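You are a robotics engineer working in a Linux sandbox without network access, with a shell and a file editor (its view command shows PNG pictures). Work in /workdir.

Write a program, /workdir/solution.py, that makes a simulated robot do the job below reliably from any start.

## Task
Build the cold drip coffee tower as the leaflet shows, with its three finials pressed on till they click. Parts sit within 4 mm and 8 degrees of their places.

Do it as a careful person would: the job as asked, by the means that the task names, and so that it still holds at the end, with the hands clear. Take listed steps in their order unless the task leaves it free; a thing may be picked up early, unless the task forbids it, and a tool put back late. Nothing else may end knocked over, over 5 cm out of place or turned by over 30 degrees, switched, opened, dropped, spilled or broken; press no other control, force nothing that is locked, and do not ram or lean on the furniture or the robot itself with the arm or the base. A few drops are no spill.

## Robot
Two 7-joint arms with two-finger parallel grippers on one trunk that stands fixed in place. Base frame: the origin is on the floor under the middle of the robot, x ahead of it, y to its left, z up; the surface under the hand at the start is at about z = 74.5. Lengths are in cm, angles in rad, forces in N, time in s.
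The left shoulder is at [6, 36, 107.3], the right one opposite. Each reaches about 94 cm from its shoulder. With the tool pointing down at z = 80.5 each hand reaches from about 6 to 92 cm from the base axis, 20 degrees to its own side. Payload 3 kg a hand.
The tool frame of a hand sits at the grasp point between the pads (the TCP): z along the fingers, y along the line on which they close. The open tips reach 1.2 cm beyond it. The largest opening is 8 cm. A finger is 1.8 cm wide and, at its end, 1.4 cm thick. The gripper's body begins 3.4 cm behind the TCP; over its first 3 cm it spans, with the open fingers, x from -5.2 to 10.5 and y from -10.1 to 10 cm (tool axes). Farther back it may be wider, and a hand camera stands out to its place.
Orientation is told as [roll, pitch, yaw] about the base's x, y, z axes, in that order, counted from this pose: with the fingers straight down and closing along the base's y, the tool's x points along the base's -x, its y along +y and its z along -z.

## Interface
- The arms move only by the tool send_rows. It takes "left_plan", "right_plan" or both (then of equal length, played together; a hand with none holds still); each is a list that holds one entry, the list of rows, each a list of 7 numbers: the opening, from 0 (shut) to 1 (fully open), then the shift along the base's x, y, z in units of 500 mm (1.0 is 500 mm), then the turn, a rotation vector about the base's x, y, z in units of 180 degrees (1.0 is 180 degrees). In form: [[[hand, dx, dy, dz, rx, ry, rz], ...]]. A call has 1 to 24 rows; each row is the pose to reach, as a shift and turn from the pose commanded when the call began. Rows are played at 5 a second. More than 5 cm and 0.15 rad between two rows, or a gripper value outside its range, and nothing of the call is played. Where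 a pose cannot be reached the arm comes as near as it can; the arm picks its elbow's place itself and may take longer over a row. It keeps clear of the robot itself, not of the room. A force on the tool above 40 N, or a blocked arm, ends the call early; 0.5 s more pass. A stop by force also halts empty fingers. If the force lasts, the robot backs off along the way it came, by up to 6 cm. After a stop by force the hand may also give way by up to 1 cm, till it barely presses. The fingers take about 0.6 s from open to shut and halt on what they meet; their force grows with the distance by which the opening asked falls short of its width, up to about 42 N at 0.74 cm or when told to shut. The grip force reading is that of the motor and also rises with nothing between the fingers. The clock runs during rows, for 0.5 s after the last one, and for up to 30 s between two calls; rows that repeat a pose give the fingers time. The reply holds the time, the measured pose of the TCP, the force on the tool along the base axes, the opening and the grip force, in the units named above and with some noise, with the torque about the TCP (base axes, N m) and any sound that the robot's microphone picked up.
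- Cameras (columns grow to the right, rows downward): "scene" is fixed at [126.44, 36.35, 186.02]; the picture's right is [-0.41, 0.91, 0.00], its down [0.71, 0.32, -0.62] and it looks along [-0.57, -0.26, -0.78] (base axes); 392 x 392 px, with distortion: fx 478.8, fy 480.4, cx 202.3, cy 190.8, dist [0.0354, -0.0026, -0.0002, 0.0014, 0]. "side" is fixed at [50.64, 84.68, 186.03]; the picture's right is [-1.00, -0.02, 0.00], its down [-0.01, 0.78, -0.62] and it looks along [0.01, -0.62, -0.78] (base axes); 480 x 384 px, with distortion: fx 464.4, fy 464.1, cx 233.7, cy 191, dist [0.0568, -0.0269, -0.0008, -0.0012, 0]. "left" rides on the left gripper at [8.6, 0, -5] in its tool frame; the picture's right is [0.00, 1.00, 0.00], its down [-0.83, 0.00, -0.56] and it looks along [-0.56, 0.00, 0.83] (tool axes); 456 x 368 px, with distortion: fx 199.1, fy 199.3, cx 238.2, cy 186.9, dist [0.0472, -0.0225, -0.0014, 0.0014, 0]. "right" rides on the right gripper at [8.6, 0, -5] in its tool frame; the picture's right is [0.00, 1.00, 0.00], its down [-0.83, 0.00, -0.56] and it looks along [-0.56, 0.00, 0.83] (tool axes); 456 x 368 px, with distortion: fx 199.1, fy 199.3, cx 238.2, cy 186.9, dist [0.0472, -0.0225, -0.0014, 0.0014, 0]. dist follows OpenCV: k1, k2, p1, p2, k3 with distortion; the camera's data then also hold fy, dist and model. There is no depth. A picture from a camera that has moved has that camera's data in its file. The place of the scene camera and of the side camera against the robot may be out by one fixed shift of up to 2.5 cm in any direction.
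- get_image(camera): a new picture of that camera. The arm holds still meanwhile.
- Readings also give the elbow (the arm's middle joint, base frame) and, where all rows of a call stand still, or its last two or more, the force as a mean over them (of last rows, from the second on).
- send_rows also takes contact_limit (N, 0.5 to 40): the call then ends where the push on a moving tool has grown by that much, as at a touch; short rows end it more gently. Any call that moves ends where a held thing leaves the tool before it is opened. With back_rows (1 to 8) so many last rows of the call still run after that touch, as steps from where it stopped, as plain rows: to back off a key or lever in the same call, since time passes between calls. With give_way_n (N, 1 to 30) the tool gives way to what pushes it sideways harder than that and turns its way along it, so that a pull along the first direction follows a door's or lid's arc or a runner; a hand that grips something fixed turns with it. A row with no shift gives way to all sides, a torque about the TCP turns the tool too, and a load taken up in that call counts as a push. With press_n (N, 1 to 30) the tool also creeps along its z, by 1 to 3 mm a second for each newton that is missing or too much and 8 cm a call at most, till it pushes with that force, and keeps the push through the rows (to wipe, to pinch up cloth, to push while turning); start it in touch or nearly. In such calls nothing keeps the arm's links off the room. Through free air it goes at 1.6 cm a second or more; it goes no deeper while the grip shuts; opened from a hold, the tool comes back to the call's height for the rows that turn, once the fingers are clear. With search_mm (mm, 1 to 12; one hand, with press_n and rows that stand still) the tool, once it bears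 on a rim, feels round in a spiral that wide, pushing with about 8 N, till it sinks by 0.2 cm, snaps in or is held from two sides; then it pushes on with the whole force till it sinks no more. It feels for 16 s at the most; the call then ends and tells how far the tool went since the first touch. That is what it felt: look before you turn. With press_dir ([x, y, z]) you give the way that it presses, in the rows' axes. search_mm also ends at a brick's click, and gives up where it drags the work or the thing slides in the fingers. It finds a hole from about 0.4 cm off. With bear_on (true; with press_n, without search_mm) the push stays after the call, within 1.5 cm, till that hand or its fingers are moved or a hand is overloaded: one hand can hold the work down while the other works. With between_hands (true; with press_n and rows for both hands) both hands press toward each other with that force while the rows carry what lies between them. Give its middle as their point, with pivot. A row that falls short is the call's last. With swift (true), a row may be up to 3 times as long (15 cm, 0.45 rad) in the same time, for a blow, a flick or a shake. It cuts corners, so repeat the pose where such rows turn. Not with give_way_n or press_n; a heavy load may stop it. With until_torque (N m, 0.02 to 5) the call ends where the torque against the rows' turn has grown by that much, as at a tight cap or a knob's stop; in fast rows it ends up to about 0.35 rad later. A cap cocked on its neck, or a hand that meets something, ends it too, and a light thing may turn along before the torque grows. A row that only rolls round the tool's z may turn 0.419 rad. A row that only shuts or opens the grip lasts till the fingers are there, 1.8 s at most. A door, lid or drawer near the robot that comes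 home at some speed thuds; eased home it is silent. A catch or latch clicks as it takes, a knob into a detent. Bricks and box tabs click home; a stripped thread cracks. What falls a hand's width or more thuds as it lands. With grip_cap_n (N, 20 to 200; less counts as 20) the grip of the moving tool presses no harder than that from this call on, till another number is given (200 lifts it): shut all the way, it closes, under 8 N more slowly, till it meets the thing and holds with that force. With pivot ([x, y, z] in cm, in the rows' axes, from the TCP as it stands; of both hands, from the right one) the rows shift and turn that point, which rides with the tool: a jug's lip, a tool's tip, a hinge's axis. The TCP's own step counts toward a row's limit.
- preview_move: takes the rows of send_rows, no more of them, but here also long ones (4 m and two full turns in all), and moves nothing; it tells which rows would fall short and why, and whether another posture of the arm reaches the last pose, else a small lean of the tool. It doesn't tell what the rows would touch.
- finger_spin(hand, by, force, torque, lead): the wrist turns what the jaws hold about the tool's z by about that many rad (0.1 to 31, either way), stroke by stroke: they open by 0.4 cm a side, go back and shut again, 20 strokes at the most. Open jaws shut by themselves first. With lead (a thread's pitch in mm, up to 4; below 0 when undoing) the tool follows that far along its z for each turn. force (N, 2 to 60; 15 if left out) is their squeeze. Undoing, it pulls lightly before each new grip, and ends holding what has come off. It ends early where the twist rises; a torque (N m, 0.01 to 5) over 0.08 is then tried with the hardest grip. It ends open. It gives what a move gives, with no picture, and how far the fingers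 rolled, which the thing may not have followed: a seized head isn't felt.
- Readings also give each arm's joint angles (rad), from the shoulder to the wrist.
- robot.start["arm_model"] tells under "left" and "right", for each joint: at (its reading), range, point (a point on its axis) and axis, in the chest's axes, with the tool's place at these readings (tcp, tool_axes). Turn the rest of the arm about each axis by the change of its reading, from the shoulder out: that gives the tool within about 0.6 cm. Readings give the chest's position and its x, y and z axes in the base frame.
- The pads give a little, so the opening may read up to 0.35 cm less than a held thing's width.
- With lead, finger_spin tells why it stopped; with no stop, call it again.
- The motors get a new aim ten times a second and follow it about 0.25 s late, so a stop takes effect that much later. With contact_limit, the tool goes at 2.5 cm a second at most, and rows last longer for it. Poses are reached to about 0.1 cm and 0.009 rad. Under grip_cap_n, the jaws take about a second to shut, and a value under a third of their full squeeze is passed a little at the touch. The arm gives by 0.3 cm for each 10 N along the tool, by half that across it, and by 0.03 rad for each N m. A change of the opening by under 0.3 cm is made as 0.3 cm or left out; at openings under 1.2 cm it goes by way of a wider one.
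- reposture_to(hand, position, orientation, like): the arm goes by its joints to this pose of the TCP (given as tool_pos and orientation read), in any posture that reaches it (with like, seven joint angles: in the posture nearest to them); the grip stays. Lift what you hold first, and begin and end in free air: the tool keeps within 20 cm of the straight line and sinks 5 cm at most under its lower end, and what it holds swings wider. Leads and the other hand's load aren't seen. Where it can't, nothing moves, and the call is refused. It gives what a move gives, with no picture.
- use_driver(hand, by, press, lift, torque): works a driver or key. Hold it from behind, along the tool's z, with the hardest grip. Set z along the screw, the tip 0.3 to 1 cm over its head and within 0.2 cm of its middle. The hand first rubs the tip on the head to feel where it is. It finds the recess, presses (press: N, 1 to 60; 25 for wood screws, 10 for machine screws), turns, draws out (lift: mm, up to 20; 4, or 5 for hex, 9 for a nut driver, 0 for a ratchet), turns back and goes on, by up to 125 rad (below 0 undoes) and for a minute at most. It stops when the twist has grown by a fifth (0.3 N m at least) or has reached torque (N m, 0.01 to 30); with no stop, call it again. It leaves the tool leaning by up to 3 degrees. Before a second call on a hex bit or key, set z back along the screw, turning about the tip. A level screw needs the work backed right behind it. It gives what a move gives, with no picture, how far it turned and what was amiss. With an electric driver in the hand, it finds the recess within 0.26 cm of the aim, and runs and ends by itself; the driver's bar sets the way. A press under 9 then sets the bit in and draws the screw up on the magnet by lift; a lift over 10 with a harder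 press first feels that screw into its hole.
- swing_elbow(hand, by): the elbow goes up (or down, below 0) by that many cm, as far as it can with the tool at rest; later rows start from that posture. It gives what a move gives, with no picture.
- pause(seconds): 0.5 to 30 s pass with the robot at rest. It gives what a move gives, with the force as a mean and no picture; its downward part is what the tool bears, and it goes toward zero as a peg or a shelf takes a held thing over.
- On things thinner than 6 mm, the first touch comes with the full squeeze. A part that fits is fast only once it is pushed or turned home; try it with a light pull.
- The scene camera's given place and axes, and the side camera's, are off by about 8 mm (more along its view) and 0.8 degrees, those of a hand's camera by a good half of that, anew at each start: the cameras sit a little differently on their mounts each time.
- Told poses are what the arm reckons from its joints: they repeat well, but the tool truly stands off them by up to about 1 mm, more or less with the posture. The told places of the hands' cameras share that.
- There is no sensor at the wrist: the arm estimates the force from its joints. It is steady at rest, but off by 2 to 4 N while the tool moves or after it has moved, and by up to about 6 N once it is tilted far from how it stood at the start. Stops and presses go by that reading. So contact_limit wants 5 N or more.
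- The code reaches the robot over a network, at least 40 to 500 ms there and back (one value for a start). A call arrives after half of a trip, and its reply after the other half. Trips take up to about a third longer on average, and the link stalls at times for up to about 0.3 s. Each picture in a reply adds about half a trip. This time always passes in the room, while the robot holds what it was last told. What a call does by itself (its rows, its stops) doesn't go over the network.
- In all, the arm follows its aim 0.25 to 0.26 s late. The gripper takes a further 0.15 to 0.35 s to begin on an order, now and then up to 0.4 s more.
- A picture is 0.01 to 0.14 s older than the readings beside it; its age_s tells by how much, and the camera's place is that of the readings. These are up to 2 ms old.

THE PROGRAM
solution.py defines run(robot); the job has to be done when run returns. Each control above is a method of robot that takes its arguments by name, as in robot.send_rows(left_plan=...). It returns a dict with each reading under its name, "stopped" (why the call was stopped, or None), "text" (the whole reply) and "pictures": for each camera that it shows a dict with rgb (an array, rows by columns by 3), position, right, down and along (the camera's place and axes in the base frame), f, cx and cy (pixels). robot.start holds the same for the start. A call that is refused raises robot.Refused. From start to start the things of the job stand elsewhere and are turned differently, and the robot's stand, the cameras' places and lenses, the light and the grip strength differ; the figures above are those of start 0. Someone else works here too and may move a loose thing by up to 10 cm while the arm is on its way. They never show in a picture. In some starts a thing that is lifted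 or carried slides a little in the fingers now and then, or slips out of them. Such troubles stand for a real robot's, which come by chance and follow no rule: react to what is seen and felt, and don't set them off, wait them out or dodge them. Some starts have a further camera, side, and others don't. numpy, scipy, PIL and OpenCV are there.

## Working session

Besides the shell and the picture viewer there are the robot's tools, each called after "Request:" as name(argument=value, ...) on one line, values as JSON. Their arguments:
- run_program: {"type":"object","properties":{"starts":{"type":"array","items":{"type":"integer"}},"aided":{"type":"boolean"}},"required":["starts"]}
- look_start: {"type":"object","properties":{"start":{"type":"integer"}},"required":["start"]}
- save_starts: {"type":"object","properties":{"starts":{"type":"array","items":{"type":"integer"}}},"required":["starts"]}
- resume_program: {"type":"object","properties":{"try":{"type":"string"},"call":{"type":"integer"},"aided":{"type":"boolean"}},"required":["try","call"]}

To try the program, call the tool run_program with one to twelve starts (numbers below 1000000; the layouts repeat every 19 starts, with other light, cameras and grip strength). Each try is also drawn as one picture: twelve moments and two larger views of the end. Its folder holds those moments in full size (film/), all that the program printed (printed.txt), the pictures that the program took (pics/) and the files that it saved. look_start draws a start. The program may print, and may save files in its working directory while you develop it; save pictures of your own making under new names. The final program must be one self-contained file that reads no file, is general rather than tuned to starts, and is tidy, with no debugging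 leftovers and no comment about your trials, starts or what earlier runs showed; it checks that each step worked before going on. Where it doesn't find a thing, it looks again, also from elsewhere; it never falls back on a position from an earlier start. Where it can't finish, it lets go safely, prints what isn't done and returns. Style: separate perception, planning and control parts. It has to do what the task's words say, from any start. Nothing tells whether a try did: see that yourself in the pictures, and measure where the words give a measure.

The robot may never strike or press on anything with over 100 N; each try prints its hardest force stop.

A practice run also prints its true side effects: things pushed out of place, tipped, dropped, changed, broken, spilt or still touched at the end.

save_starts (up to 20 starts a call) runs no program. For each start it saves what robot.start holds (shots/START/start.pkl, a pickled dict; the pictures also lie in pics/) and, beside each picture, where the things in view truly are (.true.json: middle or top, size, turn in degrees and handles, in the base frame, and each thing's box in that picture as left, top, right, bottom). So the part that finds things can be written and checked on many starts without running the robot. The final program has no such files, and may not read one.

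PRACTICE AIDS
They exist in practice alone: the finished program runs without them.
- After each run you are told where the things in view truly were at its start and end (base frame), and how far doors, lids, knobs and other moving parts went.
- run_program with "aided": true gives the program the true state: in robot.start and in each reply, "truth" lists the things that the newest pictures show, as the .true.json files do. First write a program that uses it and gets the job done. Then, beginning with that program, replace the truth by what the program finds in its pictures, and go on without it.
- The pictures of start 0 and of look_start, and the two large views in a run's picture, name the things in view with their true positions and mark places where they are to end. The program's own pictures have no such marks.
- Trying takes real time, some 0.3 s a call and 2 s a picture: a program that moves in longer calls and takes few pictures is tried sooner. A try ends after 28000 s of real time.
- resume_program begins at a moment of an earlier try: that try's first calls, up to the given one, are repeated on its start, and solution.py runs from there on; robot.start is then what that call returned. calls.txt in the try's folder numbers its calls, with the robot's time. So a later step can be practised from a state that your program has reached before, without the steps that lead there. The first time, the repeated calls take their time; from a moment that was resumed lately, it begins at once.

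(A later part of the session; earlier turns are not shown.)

View /workdir/v/a.png

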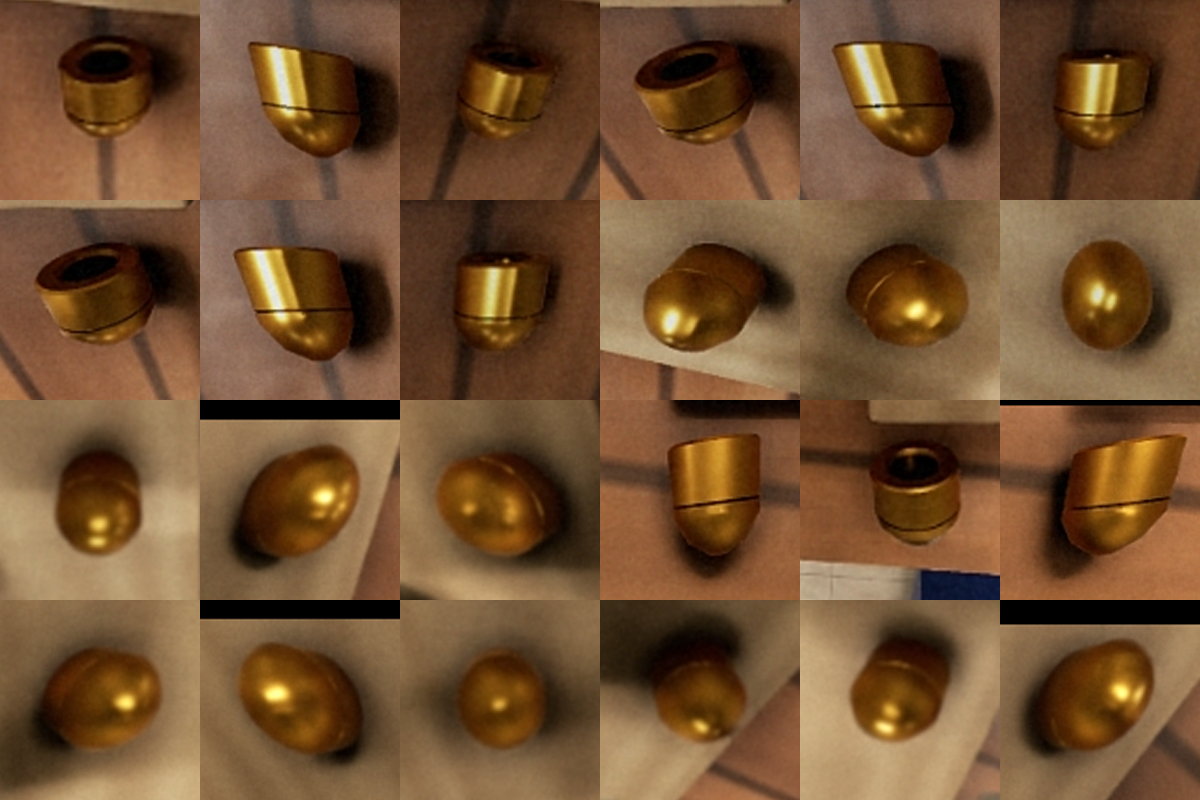

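View /workdir/v/b.png

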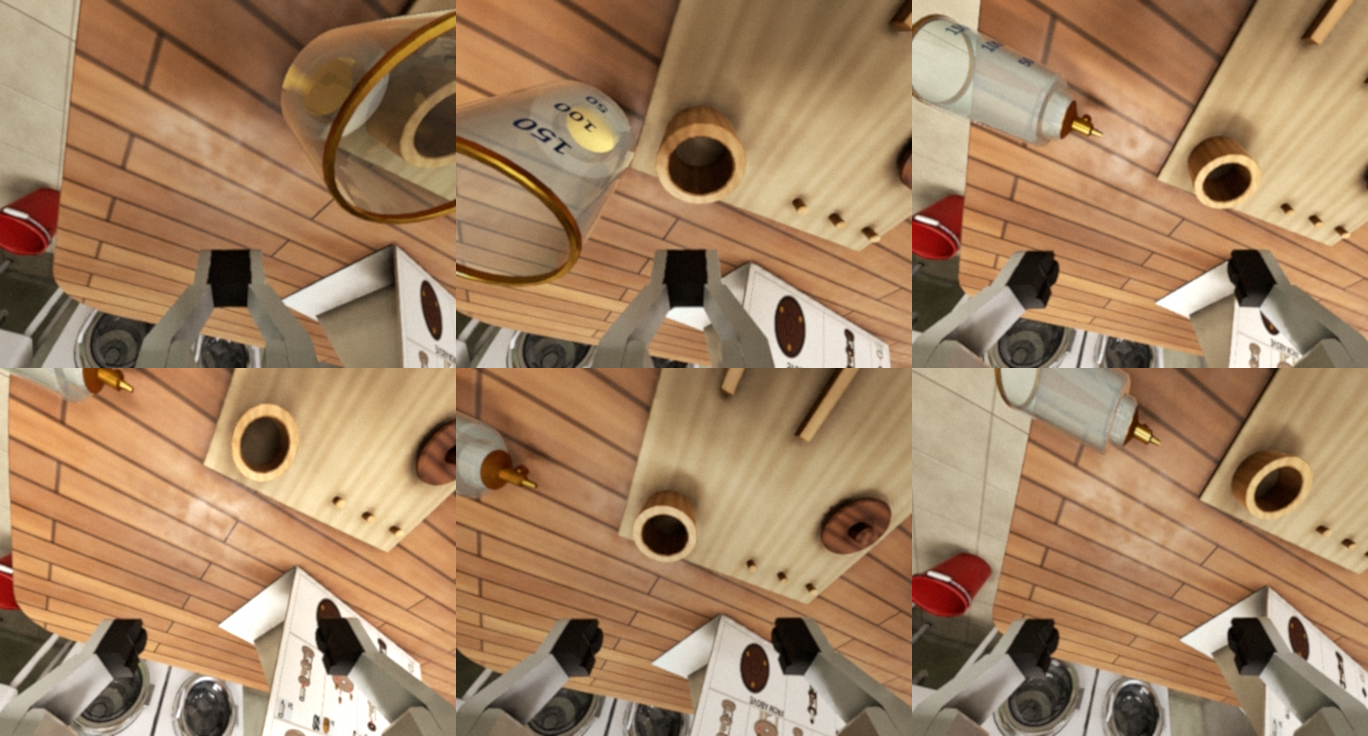

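```bash
cd /workdir && cat src/a_head.py src/b_kit.py
```

```text
"""Builds the cold drip coffee tower with two arms and the cameras on their hands.

Lengths are in cm, angles in rad, forces in N. A pose is a 4 x 4 matrix in the
robot's base frame. The z axis of a part is its axis of revolution and its origin
is the end that is lowest in the finished tower.

The file has five sections: geometry, the kit, perception, planning and control.
"""
import functools
import heapq
import itertools
from dataclasses import dataclass, field

import cv2
import numpy as np
from scipy import ndimage
from scipy.spatial.transform import Rotation

# ======================================================================================
# Geometry
# ======================================================================================

EX, EY, UP = np.eye(3)
TOOL_DOWN = np.diag([-1.0, 1.0, -1.0])


def unit(v):
    v = np.asarray(v, float)
    return v / np.maximum(np.linalg.norm(v, axis=-1, keepdims=True), 1e-12)


def turn(rotvec):
    return Rotation.from_rotvec(rotvec).as_matrix()


def rotvec(axes):
    return Rotation.from_matrix(axes).as_rotvec()


def make_pose(position=(0, 0, 0), axes=np.eye(3)):
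    position, axes = np.asarray(position, float), np.asarray(axes, float)
    pose = np.zeros(np.broadcast_shapes(position.shape[:-1], axes.shape[:-2]) + (4, 4))
    pose[..., :3, :3], pose[..., :3, 3], pose[..., 3, 3] = axes, position, 1
    return pose


def inverse(pose):
    back = np.swapaxes(pose[..., :3, :3], -1, -2)
    return make_pose(-(back @ pose[..., :3, 3:])[..., 0], back)


def shifted(pose, shift):
    return make_pose(pose[..., :3, 3] + shift, pose[..., :3, :3])


def to_world(pose, points):
    return points @ np.swapaxes(pose[..., :3, :3], -1, -2) + pose[..., None, :3, 3]


def to_local(pose, points):
    return (points - pose[:3, 3]) @ pose[:3, :3]


def heading(angle):
    return np.stack([np.cos(angle), np.sin(angle), np.zeros_like(angle, float)], -1)


def swing(start, end):
    """The shortest rotation that takes one direction into another."""
    cross = np.cross(start, end)
    sine = np.linalg.norm(cross, axis=-1, keepdims=True)
    cosine = np.sum(start * end, -1, keepdims=True)
    return turn(np.where(sine > 1e-9, unit(cross), EX) * np.arctan2(sine, cosine))


def angle_between(a, b):
    return np.arccos(np.clip(np.sum(a * b, -1), -1, 1))


def tool_axes(yaw, pitch=0.0):
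    """The fingers point down, pitched so that the camera looks more steeply, then yawed."""
    return turn(UP * yaw) @ turn(EY * pitch) @ TOOL_DOWN


def spun(angles):
    """Poses that turn about their own z axis."""
    return make_pose(axes=turn(np.multiply.outer(angles, UP)))


def lattice(*ranges):
    return np.stack(np.meshgrid(*ranges, indexing="ij"), -1)


# ======================================================================================
# The kit
# ======================================================================================

TABLE, MAT, BOARD, DARK, LIGHT, BRASS, GLASS, WHITE, SHADE = range(9)
LOOKS_LIKE = {BOARD: [BOARD, DARK], DARK: [DARK, BOARD], LIGHT: [LIGHT, DARK], BRASS: [BRASS, LIGHT, DARK, WHITE],
              GLASS: [GLASS, WHITE], WHITE: [WHITE, GLASS], SHADE: [DARK]}
PIN_CIRCLE = 6.2
PIN_PLACES = PIN_CIRCLE * heading(np.radians([0.0, 120.0, 240.0]))


class Solid:
    """A solid of revolution from its outline: rows of radius, height and the colour up to the next row."""

    STEP, MARGIN = 0.05, 4.0

    def __init__(self, outline, offset=(0, 0, 0)):
        self.corners = np.array(outline, float)[:, :2]
        self.colours = np.array(outline)[:, 2].astype(int)
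        self.offset = np.array(offset, float)
        self.sides = np.roll(self.corners, -1, 0) - self.corners
        self.normals = unit(self.sides[:, ::-1] * [1, -1])
        self.real = (self.corners[:, 0] > 0) | (self.sides[:, 0] > 0)
        self.low = np.array([0, self.corners[:, 1].min() - self.MARGIN])
        self.high = self.corners.max(0) + self.MARGIN
        grid = lattice(*[np.arange(a, b + self.STEP, self.STEP) for a, b in zip(self.low, self.high)])
        distance, inside = np.full(grid.shape[:2], np.inf), np.zeros(grid.shape[:2], bool)
        for start, side in zip(self.corners[self.real], self.sides[self.real]):
            along = np.clip((grid - start) @ side / (side @ side), 0, 1)
            distance = np.minimum(distance, np.linalg.norm(grid - start - along[..., None] * side, axis=-1))
            if side[1]:
                share = (grid[..., 1] + 1e-4 - start[1]) / side[1]
                inside ^= (share >= 0) & (share < 1) & (grid[..., 0] < start[0] + share * side[0])
        self.field = np.where(inside, -distance, distance).astype(np.float32)

    def distance(self, points):
        """Signed distance to the surface."""
        local = points - self.offset.astype(points.dtype)
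        row = np.hypot(local[..., 0], local[..., 1]) / self.STEP
        column = (local[..., 2] - float(self.low[1])) / self.STEP
        rows, columns = self.field.shape
        near_row, near_column = np.minimum(row, rows - 1), np.clip(column, 0, columns - 1)
        beyond = self.STEP * np.hypot(row - near_row, column - near_column)
        return self.field[(near_row + 0.5).astype(int), (near_column + 0.5).astype(int)] + beyond

    def surface(self, spacing):
        """Points spread over the surface, with their normals and colours."""
        points, normals, colours = [], [], []
        for k in np.flatnonzero(self.real):
            count = max(1, round(np.linalg.norm(self.sides[k]) / spacing))
            for j in range(count):
                radius, height = self.corners[k] + self.sides[k] * (j + 0.5) / count
                around = max(3, round(2 * np.pi * radius / spacing))
                out = heading((np.arange(around) + 0.5 * j) * 2 * np.pi / around)
                points.append(self.offset + radius * out + height * UP)
                normals.append(self.normals[k, 0] * out + self.normals[k, 1] * UP)
                colours.append(np.full(around, self.colours[k]))
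        return np.concatenate(points), np.concatenate(normals), np.concatenate(colours)


@dataclass(eq=False)
class Kind:
    """What all parts of one sort have in common."""
    name: str
    solids: list
    rings: tuple = ()  # further circles that show as edges: radius, height, x, y
    grips: tuple = ()  # where the jaws may close across the axis: height and width
    keyed: bool = False  # whether its turn about its own axis matters

    def __post_init__(self):
        self.radius = self.solids[0].corners[:, 0].max()
        self.height = max(solid.corners[:, 1].max() for solid in self.solids)
        self.middle = UP * self.height / 2
        self.reach = float(np.hypot(self.radius, self.height / 2))
        spacing = np.clip(self.radius / 4, 0.45, 1.3)
        self.skin, self.normals, self.colours = map(np.concatenate, zip(*[s.surface(spacing) for s in self.solids]))
        self.colour = int(np.bincount(self.colours)[:SHADE].argmax())

    def rest_height(self, axes):
        """How high the middle is when the part lies on a flat top with its axis along these directions."""
        radius, height = (self.solids[0].corners - [0, self.height / 2]).T
        rise = axes[..., 2:]
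        return (radius * np.sqrt(np.maximum(1 - rise ** 2, 0)) - height * rise).max(-1)

    def distance(self, points):
        return np.min([solid.distance(points) for solid in self.solids], 0)


def post_kind(name, body, length, colour):
    outline = [(0, 0, BRASS), (1, 0, BRASS), (1, 1.3, colour), (1, body, colour), (0.45, body, BRASS),
               (0.45, length, BRASS), (0, length, BRASS)]
    return Kind(name, [Solid(outline)], grips=((body - 0.6, 2.0), (body - 1.6, 2.0)))


BASE = Kind("base", [
    Solid([(0, 0, SHADE), (8.8, 0, BOARD), (8.8, 1.85, BOARD), (8.45, 2.2, BOARD), (0, 2.2, BOARD)]),
    Solid([(3.22, 2.2, BRASS), (3.67, 2.2, BRASS), (3.67, 2.7, BRASS), (3.22, 2.7, BRASS)]),
    *[Solid([(0, 2.2, BRASS), (0.45, 2.2, BRASS), (0.45, 3.7, BRASS), (0, 3.7, BRASS)], at) for at in PIN_PLACES],
], keyed=True)
DECK = Kind("deck", [Solid([(2, 0, BOARD), (7.7, 0, BOARD), (7.7, 0.8, BOARD), (2, 0.8, BOARD)])],
            rings=tuple((0.51, 0.8, x, y) for x, y, _ in PIN_PLACES), keyed=True)
SHORT_POST = post_kind("short post", 10.5, 12.7, DARK)
LONG_POST = post_kind("long post", 12.2, 13.9, LIGHT)
CARAFE = Kind("carafe", [Solid([
    (0, 0, GLASS), (3.0, 0, GLASS), (3.0, 4.8, GLASS), (2.3, 6.0, GLASS), (2.3, 6.2, BOARD), (2.45, 6.2, BOARD),
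    (2.45, 6.8, BOARD), (2.3, 6.8, GLASS), (2.35, 7.6, GLASS), (0, 7.6, GLASS)])], grips=((4.6, 6.0), (3.6, 6.0)))
GROUNDS_GLASS = Kind("grounds glass", [Solid([
    (0, 0, WHITE), (0.35, 0, WHITE), (0.35, 0.7, WHITE), (1.7, 1.4, GLASS), (1.8, 2.6, GLASS), (2.75, 2.6, GLASS),
    (2.75, 8.4, BRASS), (2.8, 8.8, GLASS), (0, 8.8, GLASS)])], grips=((7.3, 5.55), (6.2, 5.55)))
FLASK = Kind("flask", [Solid([
    (0, 0, BRASS), (0.55, 0, BRASS), (0.55, 2.2, BRASS), (1.7, 3.0, GLASS), (1.8, 4.0, GLASS), (2.95, 4.0, GLASS),
    (2.95, 11.4, BRASS), (3.0, 11.8, GLASS), (0, 11.8, GLASS)])], grips=((10.3, 5.95), (9.0, 5.95)))
STONE = Kind("filter stone", [Solid([
    (0, 0, WHITE), (2.35, 0, WHITE), (2.35, 0.4, WHITE), (0.15, 0.4, GLASS), (0.15, 6.0, GLASS), (0.65, 6.0, GLASS),
    (0.65, 7.2, GLASS), (0, 7.2, GLASS)])], grips=((7.2, 1.3), (6.7, 1.3)))
LID = Kind("lid", [Solid([
    (0, 0, BOARD), (2.6, 0, BOARD), (2.6, 0.8, BOARD), (3.1, 0.8, BOARD), (3.1, 1.3, BOARD), (0.85, 1.3, BOARD),
    (0.85, 3.0, BOARD), (0, 3.0, BOARD)])], grips=((2.7, 1.7),))
FINIAL = Kind("finial", [Solid([
    (0, 0, SHADE), (0.5, 0, BRASS), (1, 0, BRASS), (1, 1.2, BRASS), (0.9, 1.58, BRASS), (0.68, 1.87, BRASS),
    (0.36, 2.05, BRASS), (0, 2.1, BRASS)])], grips=((1.4, 2.0), (1.15, 2.0)))
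HOLDER = Kind("holder", [Solid([(1.9, 0, LIGHT), (2.7, 0, LIGHT), (2.7, 3.5, LIGHT), (1.9, 3.5, SHADE)])])
PEG = Kind("peg", [Solid([(0, 0, LIGHT), (0.45, 0, LIGHT), (0.45, 1.2, LIGHT), (0, 1.2, LIGHT)])])
BATTENS = Kind("battens", [Solid([(0, 0, LIGHT), (6.4, 0, LIGHT), (6.4, 1.1, LIGHT), (0, 1.1, LIGHT)])])
STANDS = {SHORT_POST: PEG, LONG_POST: PEG, DECK: BATTENS}  # what a part is supplied on


@dataclass(eq=False)
class Part:
    kind: Kind
    pose: np.ndarray
    score: float = 0.0  # how well the pictures bore this pose out, 0 to 1

    @property
    def axis(self):
        return self.pose[:3, 2]

    @property
    def centre(self):
        return self.pose[:3, 3] + self.axis * self.kind.height / 2

    @property
    def reach(self):
        return self.kind.reach

    def distance(self, points):
        return self.kind.distance(to_local(self.pose.astype(points.dtype), points))

    def patches(self):
        """Groups of points on the surface, each with the materials that may show within it."""
        skin = to_world(self.pose, self.kind.skin + 0.2 * self.kind.normals)
        return [(skin[self.kind.colours == colour], LOOKS_LIKE[colour]) for colour in np.unique(self.kind.colours)]


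class Prism:
    """A convex section in the local x-z plane, drawn out along y to both sides."""

    def __init__(self, pose, section, half_width):
        self.pose, self.half_width = pose, half_width
        self.section = np.array(section, np.float32)
        self.normals = unit((np.roll(self.section, -1, 0) - self.section)[:, ::-1] * [1, -1]).astype(np.float32)
        middle = (self.section.min(0) + self.section.max(0)) / 2
        self.centre = to_world(pose, np.array([[middle[0], 0, middle[1]]]))[0]
        self.reach = np.hypot(np.linalg.norm(self.section - middle, axis=1).max(), half_width)

    def distance(self, points):
        local = to_local(self.pose.astype(points.dtype), points)
        faces = (local[..., ::2] @ self.normals.T - (self.section * self.normals).sum(1)).max(-1)
        return np.maximum(faces, np.abs(local[..., 1]) - self.half_width)

    def patches(self):
        corners = [(x, side * self.half_width, z) for x, z in self.section for side in (-1, 1)]
        return [(to_world(self.pose, np.array(corners)), list(range(BOARD, SHADE)))]


MAT_HEIGHT = 1.0
LEAFLET_SECTION = [(-0.3, 0), (19.3, 0), (19.3, 1), (16.5, 27.2), (14.7, 27.2), (-0.3, 1)]
LEAFLET_HALF_WIDTH = 21.0


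@dataclass
class Bench:
    """What is known of the table and of all that stands on it."""
    height: float
    outline: np.ndarray = None
    bare: np.ndarray = None  # places where the table or a mat was seen to be empty
    mats: list = field(default_factory=list)
    stands: list = field(default_factory=list)
    fixtures: list = field(default_factory=list)
    parts: list = field(default_factory=list)

    def things(self, *without):
        return [thing for thing in self.fixtures + self.parts if not any(thing is other for other in without)]

    def obstacles(self, *without):
        return self.mats + self.stands + self.things(*without)

    def floor(self, points):
        """The height of the table or the mat under these points."""
        level = points * [1, 1, 0] + UP * (self.height + MAT_HEIGHT / 2)
        on_mats = sum((mat.distance(level) < 0 for mat in self.mats), np.zeros(level.shape[:-1]))
        return self.height + MAT_HEIGHT * (on_mats > 0)

    def inset(self, points):
        """How far within the table's edge these points lie."""
        inward = unit((np.roll(self.outline, -1, 0) - self.outline)[:, ::-1] * [-1, 1])
        return (points[..., :2] @ inward.T - (self.outline * inward).sum(1)).min(-1)


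@dataclass(eq=False)
class Seat:
    """A place in the tower."""
    kind: Kind
    place: np.ndarray  # of the part's origin, in the frame of the base
    entry: float = 0.0  # how far the part goes down from where it may first touch
    supports: tuple = ()  # the seats of the parts that guide it
    part: Part = None
    pressed: bool = False


class Tower:
    """The seats in the steps of the leaflet, and the parts that sit in them."""

    def __init__(self, base):
        self.foot = Seat(BASE, 0 * UP, part=base)
        carafe = Seat(CARAFE, 2.2 * UP, 0.5, (self.foot,))
        short_posts = [Seat(SHORT_POST, place + 2.2 * UP, 1.5, (self.foot,)) for place in PIN_PLACES]
        lower_deck = Seat(DECK, 12.7 * UP, 2.2, short_posts)
        glass = Seat(GROUNDS_GLASS, 10.9 * UP, 2.6, (lower_deck,))
        stone = Seat(STONE, 13.9 * UP, 5.8, (glass,))
        long_posts = [Seat(LONG_POST, post.place + 11.3 * UP, 1.4, (post,)) for post in short_posts]
        upper_deck = Seat(DECK, 25.7 * UP, 1.7, long_posts)
        finials = [Seat(FINIAL, post.place + 13.15 * UP, 0.75, (post,)) for post in long_posts]
        flask = Seat(FLASK, 22.5 * UP, 4.0, (upper_deck,))
        lid = Seat(LID, 33.5 * UP, 0.8, (flask,))
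        self.steps = [[carafe], short_posts, [lower_deck], [glass], [stone], long_posts, [upper_deck], finials,
                      [flask], [lid]]
        self.seats = [self.foot, *itertools.chain(*self.steps)]

    def parts(self):
        return [seat.part for seat in self.seats if seat.part]

    def ideal(self, seat):
        return self.foot.part.pose @ make_pose(seat.place)

    def goal(self, seat):
        """Where a part belongs, given how the parts that guide it sit."""
        guides = [other for other in seat.supports if other.part]
        offsets = [other.part.pose[:3, 3] - self.ideal(other)[:3, 3] for other in guides] or [0 * UP]
        return shifted(self.ideal(seat), np.mean(offsets, 0) * [1, 1, 0])

    def distance(self, points):
        """How far these points lie from the tower's axis."""
        return np.linalg.norm((points - self.foot.part.centre)[..., :2], axis=-1)
```

```bash
cd /workdir && cat src/c_cam.py src/d_fit.py
```

```text
# ======================================================================================
# Perception
# ======================================================================================

# ---- Cameras -------------------------------------------------------------------------

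CAMERA_IN_TOOL = make_pose([8.6, 0, -5], np.array([[0, 1, 0], [-0.8272, 0, -0.562], [-0.562, 0, 0.8272]]).T)
PAD_SPOTS = np.array([[0.2, -4.41, 0.11], [0.2, 4.41, 0.11]])  # middles of the open black pads
FINGER_BLOCKS = [((1.35, -0.7), ((-0.15, 1.55), (-0.15, 1.85))), ((-0.7, -5.0), ((-0.1, 1.85), (-0.3, 3.6)))]


def sample(image, pixels, interpolation=cv2.INTER_LINEAR):
    """The image's values at an array of pixels of any shape."""
    flat = pixels.reshape(-1, 2).astype(np.float32)
    padded = np.concatenate([flat, np.zeros((-len(flat) % 512 + 512, 2), np.float32)])
    values = cv2.remap(image, padded.reshape(-1, 512, 2), None, interpolation, borderMode=cv2.BORDER_REPLICATE)
    return values.reshape(len(padded), -1)[:len(flat)].reshape(pixels.shape[:-1] + image.shape[2:])


class View:
    """A picture from a hand camera, with the poses of the camera and the tool."""

    def __init__(self, picture, mount=np.eye(4), gap=8.0, load=None):
        self.rgb = picture["rgb"]
        self.size = np.array(self.rgb.shape[1::-1])
        self.focal = np.array([picture["f"], picture.get("fy", picture["f"])], float)
        self.centre = np.array([picture["cx"], picture["cy"]], float)
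        self.dist = np.array(picture.get("dist", np.zeros(5)), float)
        left, _, right = np.linalg.svd(np.array([picture["right"], picture["down"], picture["along"]], float).T)
        self.told = make_pose(picture["position"], left @ right)
        self.tool = self.told @ inverse(CAMERA_IN_TOOL)
        self.gap, self.load = gap, load  # the hand's opening, and the part in it with its pose in the tool
        self.edges = self.colours = self.clear = None
        self.set_mount(mount)

    def set_mount(self, mount):
        self.pose = self.told @ mount
        self.eye, self.clear = self.pose[:3, 3], None

    def project(self, points):
        local = (points - self.eye.astype(points.dtype)) @ self.pose[:3, :3].astype(points.dtype)
        depth = np.maximum(local[..., 2], 1e-3)
        x, y = np.clip(local[..., 0] / depth, -9, 9), np.clip(local[..., 1] / depth, -9, 9)
        k1, k2, p1, p2, k3 = self.dist.tolist()
        r2 = np.minimum(x * x + y * y, 2.6)
        gain = 1 + r2 * (k1 + r2 * (k2 + r2 * k3))
        u = x * gain + 2 * p1 * x * y + p2 * (r2 + 2 * x * x)
        v = y * gain + p1 * (r2 + 2 * y * y) + 2 * p2 * x * y
        return (np.stack([u, v], -1) * self.focal + self.centre).astype(points.dtype)

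    def rays(self, pixels):
        matrix = np.array([[self.focal[0], 0, self.centre[0]], [0, self.focal[1], self.centre[1]], [0, 0, 1]])
        flat = cv2.undistortPoints(np.asarray(pixels, float).reshape(-1, 1, 2), matrix, self.dist)[:, 0]
        return unit(np.c_[flat, np.ones(len(flat))] @ self.pose[:3, :3].T)

    def shows(self, pixels):
        """Which pixels lie within the picture and beside the hand."""
        if self.clear is None:
            clear = np.zeros(self.rgb.shape[:2], np.uint8)
            clear[4:-4, 4:-4] = 1
            for side, (depths, widths) in itertools.product((-1, 1), FINGER_BLOCKS):
                corners = [(x, side * (self.gap / 2 + y), z) for x in (-1.05, 1.05) for z, ys in zip(depths, widths) for y in ys]
                hull = cv2.convexHull(self.project(to_world(self.tool, np.array(corners))).round().astype(np.int32))
                cv2.fillConvexPoly(clear, hull, 0)
            clear[-20:] = 0
            self.clear = clear
        return sample(self.clear, pixels, cv2.INTER_NEAREST) > 0


def find_pads(views):
    """Where the two black finger pads lie in the pictures of an open hand."""
    top = int(views[0].project(to_world(views[0].tool, PAD_SPOTS))[0, 1]) - 66
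    brightness = np.median([view.rgb[top:top + 115] for view in views], 0).max(2)
    spots = []
    for guess in views[0].project(to_world(views[0].tool, PAD_SPOTS)):
        first = int(guess[0]) - 70
        window = brightness[:, first:first + 140]
        dark, light = np.percentile(window, [3, 50])
        share = np.clip(((dark + light) / 2 - window) / (0.3 * (light - dark)) + 0.5, 0, 1)
        labels, _ = ndimage.label(share > 0.5)
        largest = labels == 1 + np.argmax(np.bincount(labels.ravel())[1:])
        row, column = ndimage.center_of_mass(share * ndimage.binary_dilation(largest))
        spots.append([first + column, top + row])
    return np.array(spots)


def table_texture(view, grid, blur):
    """The table's pattern as this view shows it on a grid, and how far to trust each cell."""
    pixels = view.project(grid)
    grey = sample(np.log(view.rgb.mean(2, dtype=np.float32) + 12), pixels, cv2.INTER_CUBIC)
    band = cv2.GaussianBlur(grey, (0, 0), blur) - cv2.GaussianBlur(grey, (0, 0), 2.5 * blur)
    band /= np.sqrt(cv2.blur(band * band, (int(12 * blur) | 1,) * 2) + 1e-4)
    steep = -unit(grid - view.eye)[..., 2] > 0.55
    return band, (view.shows(pixels) & steep).astype(np.float32)


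def table_equations(views, middle, height, step, blur):
    """Normal equations for the mount (6) and the table's height that make the views agree."""
    span = np.arange(-40, 40, step)
    grid = lattice(middle[0] + span, middle[1] + span, [height])[:, :, 0].astype(np.float32)
    bands, seen = map(np.array, zip(*[table_texture(view, grid, blur) for view in views]))
    window = (int(12 * blur) | 1,) * 2
    trust = seen.copy()
    for _ in range(2):
        total = (bands * trust).sum(0)
        for i, band in enumerate(bands):
            others = total - band * trust[i]
            match = cv2.blur(band * others, window) / np.sqrt(cv2.blur(others * others, window) + 0.05)
            trust[i] = seen[i] * np.clip((match - 0.45) / 0.35, 0.001, 1)
    weight = trust.sum(0) + 1e-6
    mosaic = (bands * trust).sum(0) / weight
    slope = np.stack(np.gradient(mosaic, step), -1)
    cells = (weight > 1.5) & (np.linalg.norm(slope, axis=-1) > 0.4 / (blur * step))
    slope, trust = slope[cells], trust[:, cells]
    error = bands[:, cells] - mosaic[cells]
    trust = trust / (1 + (error / 0.7) ** 2)
    rows = []
    for view in views:
        ray = grid[cells] - view.eye
        pull = np.c_[slope, -(slope * ray[:, :2]).sum(1) / ray[:, 2]]
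        rows.append(np.c_[-pull @ view.pose[:3, :3], -np.cross(ray, pull) @ view.pose[:3, :3], pull[:, 2]])
    rows = np.array(rows)
    rows -= (rows * trust[..., None]).sum(0) / (trust.sum(0) + 1e-6)[:, None]
    rows, error, trust = rows.reshape(-1, 7), error.ravel(), trust.ravel() * 0.05 / blur ** 2
    return (rows * trust[:, None]).T @ rows, (rows * trust[:, None]).T @ error


def pad_equations(view, pads):
    """Normal equations for the mount that put the finger pads where the pictures show them."""
    spots = to_world(view.tool, PAD_SPOTS)
    now = view.project(spots)
    rows = np.zeros((4, 7))
    for k, nudge in enumerate(np.eye(6) * 1e-4):
        moved = view.pose @ inverse(make_pose(nudge[:3], turn(nudge[3:]))) @ inverse(view.pose)
        rows[:, k] = (view.project(to_world(moved, spots)) - now).ravel() / 1e-4
    return 4 * rows.T @ rows, 4 * rows.T @ (now - pads).ravel()


def calibrate(views, table_z):
    """How a hand camera truly sits on its mount, and the table's height; corrects the views."""
    pads, mount = find_pads(views), np.eye(4)
    middle = np.mean([view.eye for view in views], 0)
    damping = np.diag([1, 1, 1, 3e3, 3e3, 3e3, 1.0])
    for step, blur in [(None, None)] + [(0.4, 1.6)] * 3 + [(0.3, 1.2)] * 3 + [(0.2, 1.0)] * 3:
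        matrix, vector = pad_equations(views[0], pads)
        if step:
            more = table_equations(views, middle, table_z, step, blur)
            matrix, vector = matrix + more[0], vector + more[1]
        change = -np.linalg.solve(matrix + damping * (1 if step else [1, 1, 1, 1e4, 1e4, 1e4, 1]), vector)
        mount, table_z = mount @ make_pose(change[:3], turn(change[3:6])), table_z + change[6]
        for view in views:
            view.set_mount(mount)
    return mount, table_z


# ---- Fitting a part to the edges in pictures -----------------------------------------

COARSE_TO_FINE, FINE = (3.0, 2.0, 1.2, 0.8, 0.6), (1.2, 0.8, 0.6)  # how far off an edge may be, in pixels
SIGHT_STEPS = np.r_[0.15, 0.3, 0.5, 0.75, np.arange(1.0, 8, 0.5), np.arange(8.0, 30, 0.8)].astype(np.float32)


def hidden(points, eye, things):
    """Which of the points lie behind one of the things, seen from the eye."""
    lengths = np.linalg.norm(eye - points, axis=1)
    towards = (eye - points) / lengths[:, None]
    covered = np.zeros(len(points), bool)
    for thing in things:
        along = np.clip(((thing.centre - points) * towards).sum(1), 0, lengths)
        near = ~covered & (np.linalg.norm(points + along[:, None] * towards - thing.centre, axis=1) < thing.reach)
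        if near.any():
            steps = SIGHT_STEPS[(SIGHT_STEPS > along[near].min() - thing.reach) & (SIGHT_STEPS < along[near].max() + thing.reach)]
            steps = np.minimum(steps, lengths[near, None] - 2)
            probes = (points[near, None] + steps[..., None] * towards[near, None]).astype(np.float32)
            covered[near] = (thing.distance(probes) < -0.06).any(1)
    return covered


def load_of(view):
    return [Part(view.load.kind, view.tool @ view.load.pose)] if view.load else []


def circle(radius, centre, spacing):
    count = int(np.clip(2 * np.pi * radius / spacing, 10, 64))
    out = heading(np.arange(count) * 2 * np.pi / count)
    return centre + radius * out, np.cross(UP, out), out


def contour(kind, eye, spacing):
    """Where the part has edges when seen from the eye, in its own frame: points and tangents."""
    points, tangents = [], []
    for solid in kind.solids:
        rel = eye - solid.offset
        off_axis, bearing = max(np.hypot(*rel[:2]), 1e-6), np.arctan2(rel[1], rel[0])
        for k, (radius, height) in enumerate(solid.corners):
            normal, before = solid.normals[k], solid.normals[k - 1]
            bend = before[0] * normal[1] - before[1] * normal[0]
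            if radius > 0 and (bend > 0.1 or solid.colours[k] != solid.colours[k - 1]):
                at, along, out = circle(radius, solid.offset + height * UP, spacing)
                facing = [((n[0] * out + n[1] * UP) * (eye - at)).sum(1) > 0 for n in (normal, before)]
                crisp = bend > 0.65 or solid.colours[k] != solid.colours[k - 1]
                shows = facing[0] | facing[1] if crisp else facing[0] ^ facing[1]
                points.append(at[shows]), tangents.append(along[shows])
            length = np.linalg.norm(solid.sides[k])
            if solid.real[k] and normal[0] > 0.3 and length > 0.3:
                count = max(1, round(length / spacing))
                radii, heights = (solid.corners[k] + np.outer(np.arange(count) + 0.5, solid.sides[k]) / count).T
                cosine = (radii - normal[1] * (rel[2] - heights) / normal[0]) / off_axis
                exists = np.abs(cosine) < 0.95
                for sign in (-1, 1):
                    out = heading(bearing + sign * np.arccos(cosine[exists]))
                    points.append(solid.offset + radii[exists, None] * out + heights[exists, None] * UP)
                    tangents.append((solid.sides[k, 0] * out + solid.sides[k, 1] * UP) / length)
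    for radius, height, x, y in kind.rings:
        at, along, _ = circle(radius, np.array([x, y, height]), spacing / 2)
        points.append(at), tangents.append(along)
    return np.concatenate(points), np.concatenate(tangents)


def visible_contour(parts, carrier, view, things):
    """The stretches of the parts' contours that this view shows: points and tangents in the carrier's frame."""
    points, tangents, placed = [], [], [Part(part.kind, carrier @ part.pose) for part in parts]
    for part, there in zip(parts, placed):
        spacing = max(0.2, 4.5 * np.linalg.norm(view.eye - there.centre) / view.focal[0])
        at, along = contour(part.kind, to_local(there.pose, view.eye), spacing)
        points.append(to_world(part.pose, at))
        tangents.append(along @ part.pose[:3, :3].T)
    points, tangents = np.concatenate(points), np.concatenate(tangents)
    world = to_world(carrier, points)
    shows = view.shows(view.project(world))
    shows[shows] = ~hidden(world[shows], view.eye, placed + things)
    return points[shows], tangents[shows]


def edge_image(view):
    """The picture in channels in which a step's size tells how plain an edge is."""
    if view.edges is None:
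        red, green, blue = np.moveaxis(np.sqrt(view.rgb.astype(np.float32) + 8), -1, 0)
        view.edges = np.dstack([(red + green + blue) / 3, 1.5 * (red - green), green - blue])
    return view.edges


def find_edges(view, points, tangents, span):
    """Searches across the contour. Gives its normals in the picture and the three best edges for each point."""
    pixels = view.project(points)
    along = unit(view.project(points + 0.01 * tangents) - pixels)
    across = along[:, ::-1] * [1, -1]
    offsets = np.arange(-span - 1.25, span + 1.3, 0.5)
    strips = pixels[:, None, None] + offsets[:, None, None] * across[:, None, None] + np.array([[-1.0], [0], [1]]) * along[:, None, None]
    values = sample(edge_image(view), strips, cv2.INTER_CUBIC).mean(2)
    step = np.linalg.norm(values[:, 3:] - values[:, :-3], axis=-1)
    before, middle, after = step[:, :-2], step[:, 1:-1], step[:, 2:]
    peaks = np.where((middle > before) & (middle >= after), middle, 0)
    where = offsets[1:-4] + 0.75 + 0.25 * (before - after) / np.minimum(before - 2 * middle + after, -1e-6)
    best = np.argsort(-peaks, axis=1)[:, :3]
    strength = np.take_along_axis(peaks, best, 1) ** 2
    return across, np.take_along_axis(where, best, 1) * (strength > 0), strength / (strength + 0.6 ** 2)


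def pixel_slopes(view, points, across):
    """How far a point's image moves along the normal for each cm that it moves along x, y, z."""
    moved = view.project(points[:, None] + 0.01 * np.eye(3)) - view.project(points)[:, None]
    return (moved * across[:, None]).sum(-1) / 0.01


def fit_parts(parts, views, things, stiffness, blurs=COARSE_TO_FINE, carriers=None):
    """Moves parts as one rigid body till their contours lie on the edges in the views.

    The stiffness ties them to where they are: 6 x 6, for a shift of the first one's middle and
    a turn about that. With carriers, one pose for each view, their poses are relative to these.
    Gives the motion and the share of the contours that lies on edges.
    """
    screens = [things + ([] if carriers else load_of(view)) for view in views]
    carriers, pivot, motion = carriers or [np.eye(4)] * len(views), parts[0].centre, np.eye(4)
    for stage, blur in enumerate(blurs):
        if stage in (0, 2):
            contours = [visible_contour(parts, c @ motion, view, s) for view, c, s in zip(views, carriers, screens)]
        centre, found = to_world(motion, pivot[None])[0], []
        for view, carrier, (points, tangents) in zip(views, carriers, contours):
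            if len(points):
                placed = carrier @ motion
                world = to_world(placed, points)
                across, offsets, strengths = find_edges(view, world, tangents @ placed[:3, :3].T, np.ceil(2.5 * blur))
                slopes = pixel_slopes(view, world, across) @ carrier[:3, :3]
                found.append((np.c_[slopes, np.cross(to_world(motion, points) - centre, slopes)], offsets, strengths))
        if not found:
            return np.eye(4), 0.0
        rows, offsets, strengths = map(np.concatenate, zip(*found))
        drift, change = np.r_[centre - pivot, rotvec(motion[:3, :3])], np.zeros(6)
        for _ in range(4):
            likeness = strengths * np.exp(-0.5 * ((offsets - (rows @ change)[:, None]) / blur) ** 2)
            weights = likeness / (likeness.sum(1, keepdims=True) + 0.15) / max(blur, 0.8) ** 2
            change = np.linalg.solve((rows.T * weights.sum(1)) @ rows + stiffness,
                                     rows.T @ (weights * offsets).sum(1) - stiffness @ drift)
        axes = turn(change[3:]) @ motion[:3, :3]
        motion = make_pose(centre + change[:3] - axes @ pivot, axes)
    return motion, float(likeness.max(1).mean())


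def spring(shifts, turns, lever=(0, 0, 0)):
    """A stiffness from how far a pose may be off along and about the three axes, at a lever from the middle."""
    carry = np.eye(6)
    carry[:3, 3:] = np.cross(lever, np.eye(3))
    return carry.T @ np.diag(1 / np.r_[np.broadcast_to(shifts, 3), np.broadcast_to(turns, 3)] ** 2) @ carry
```

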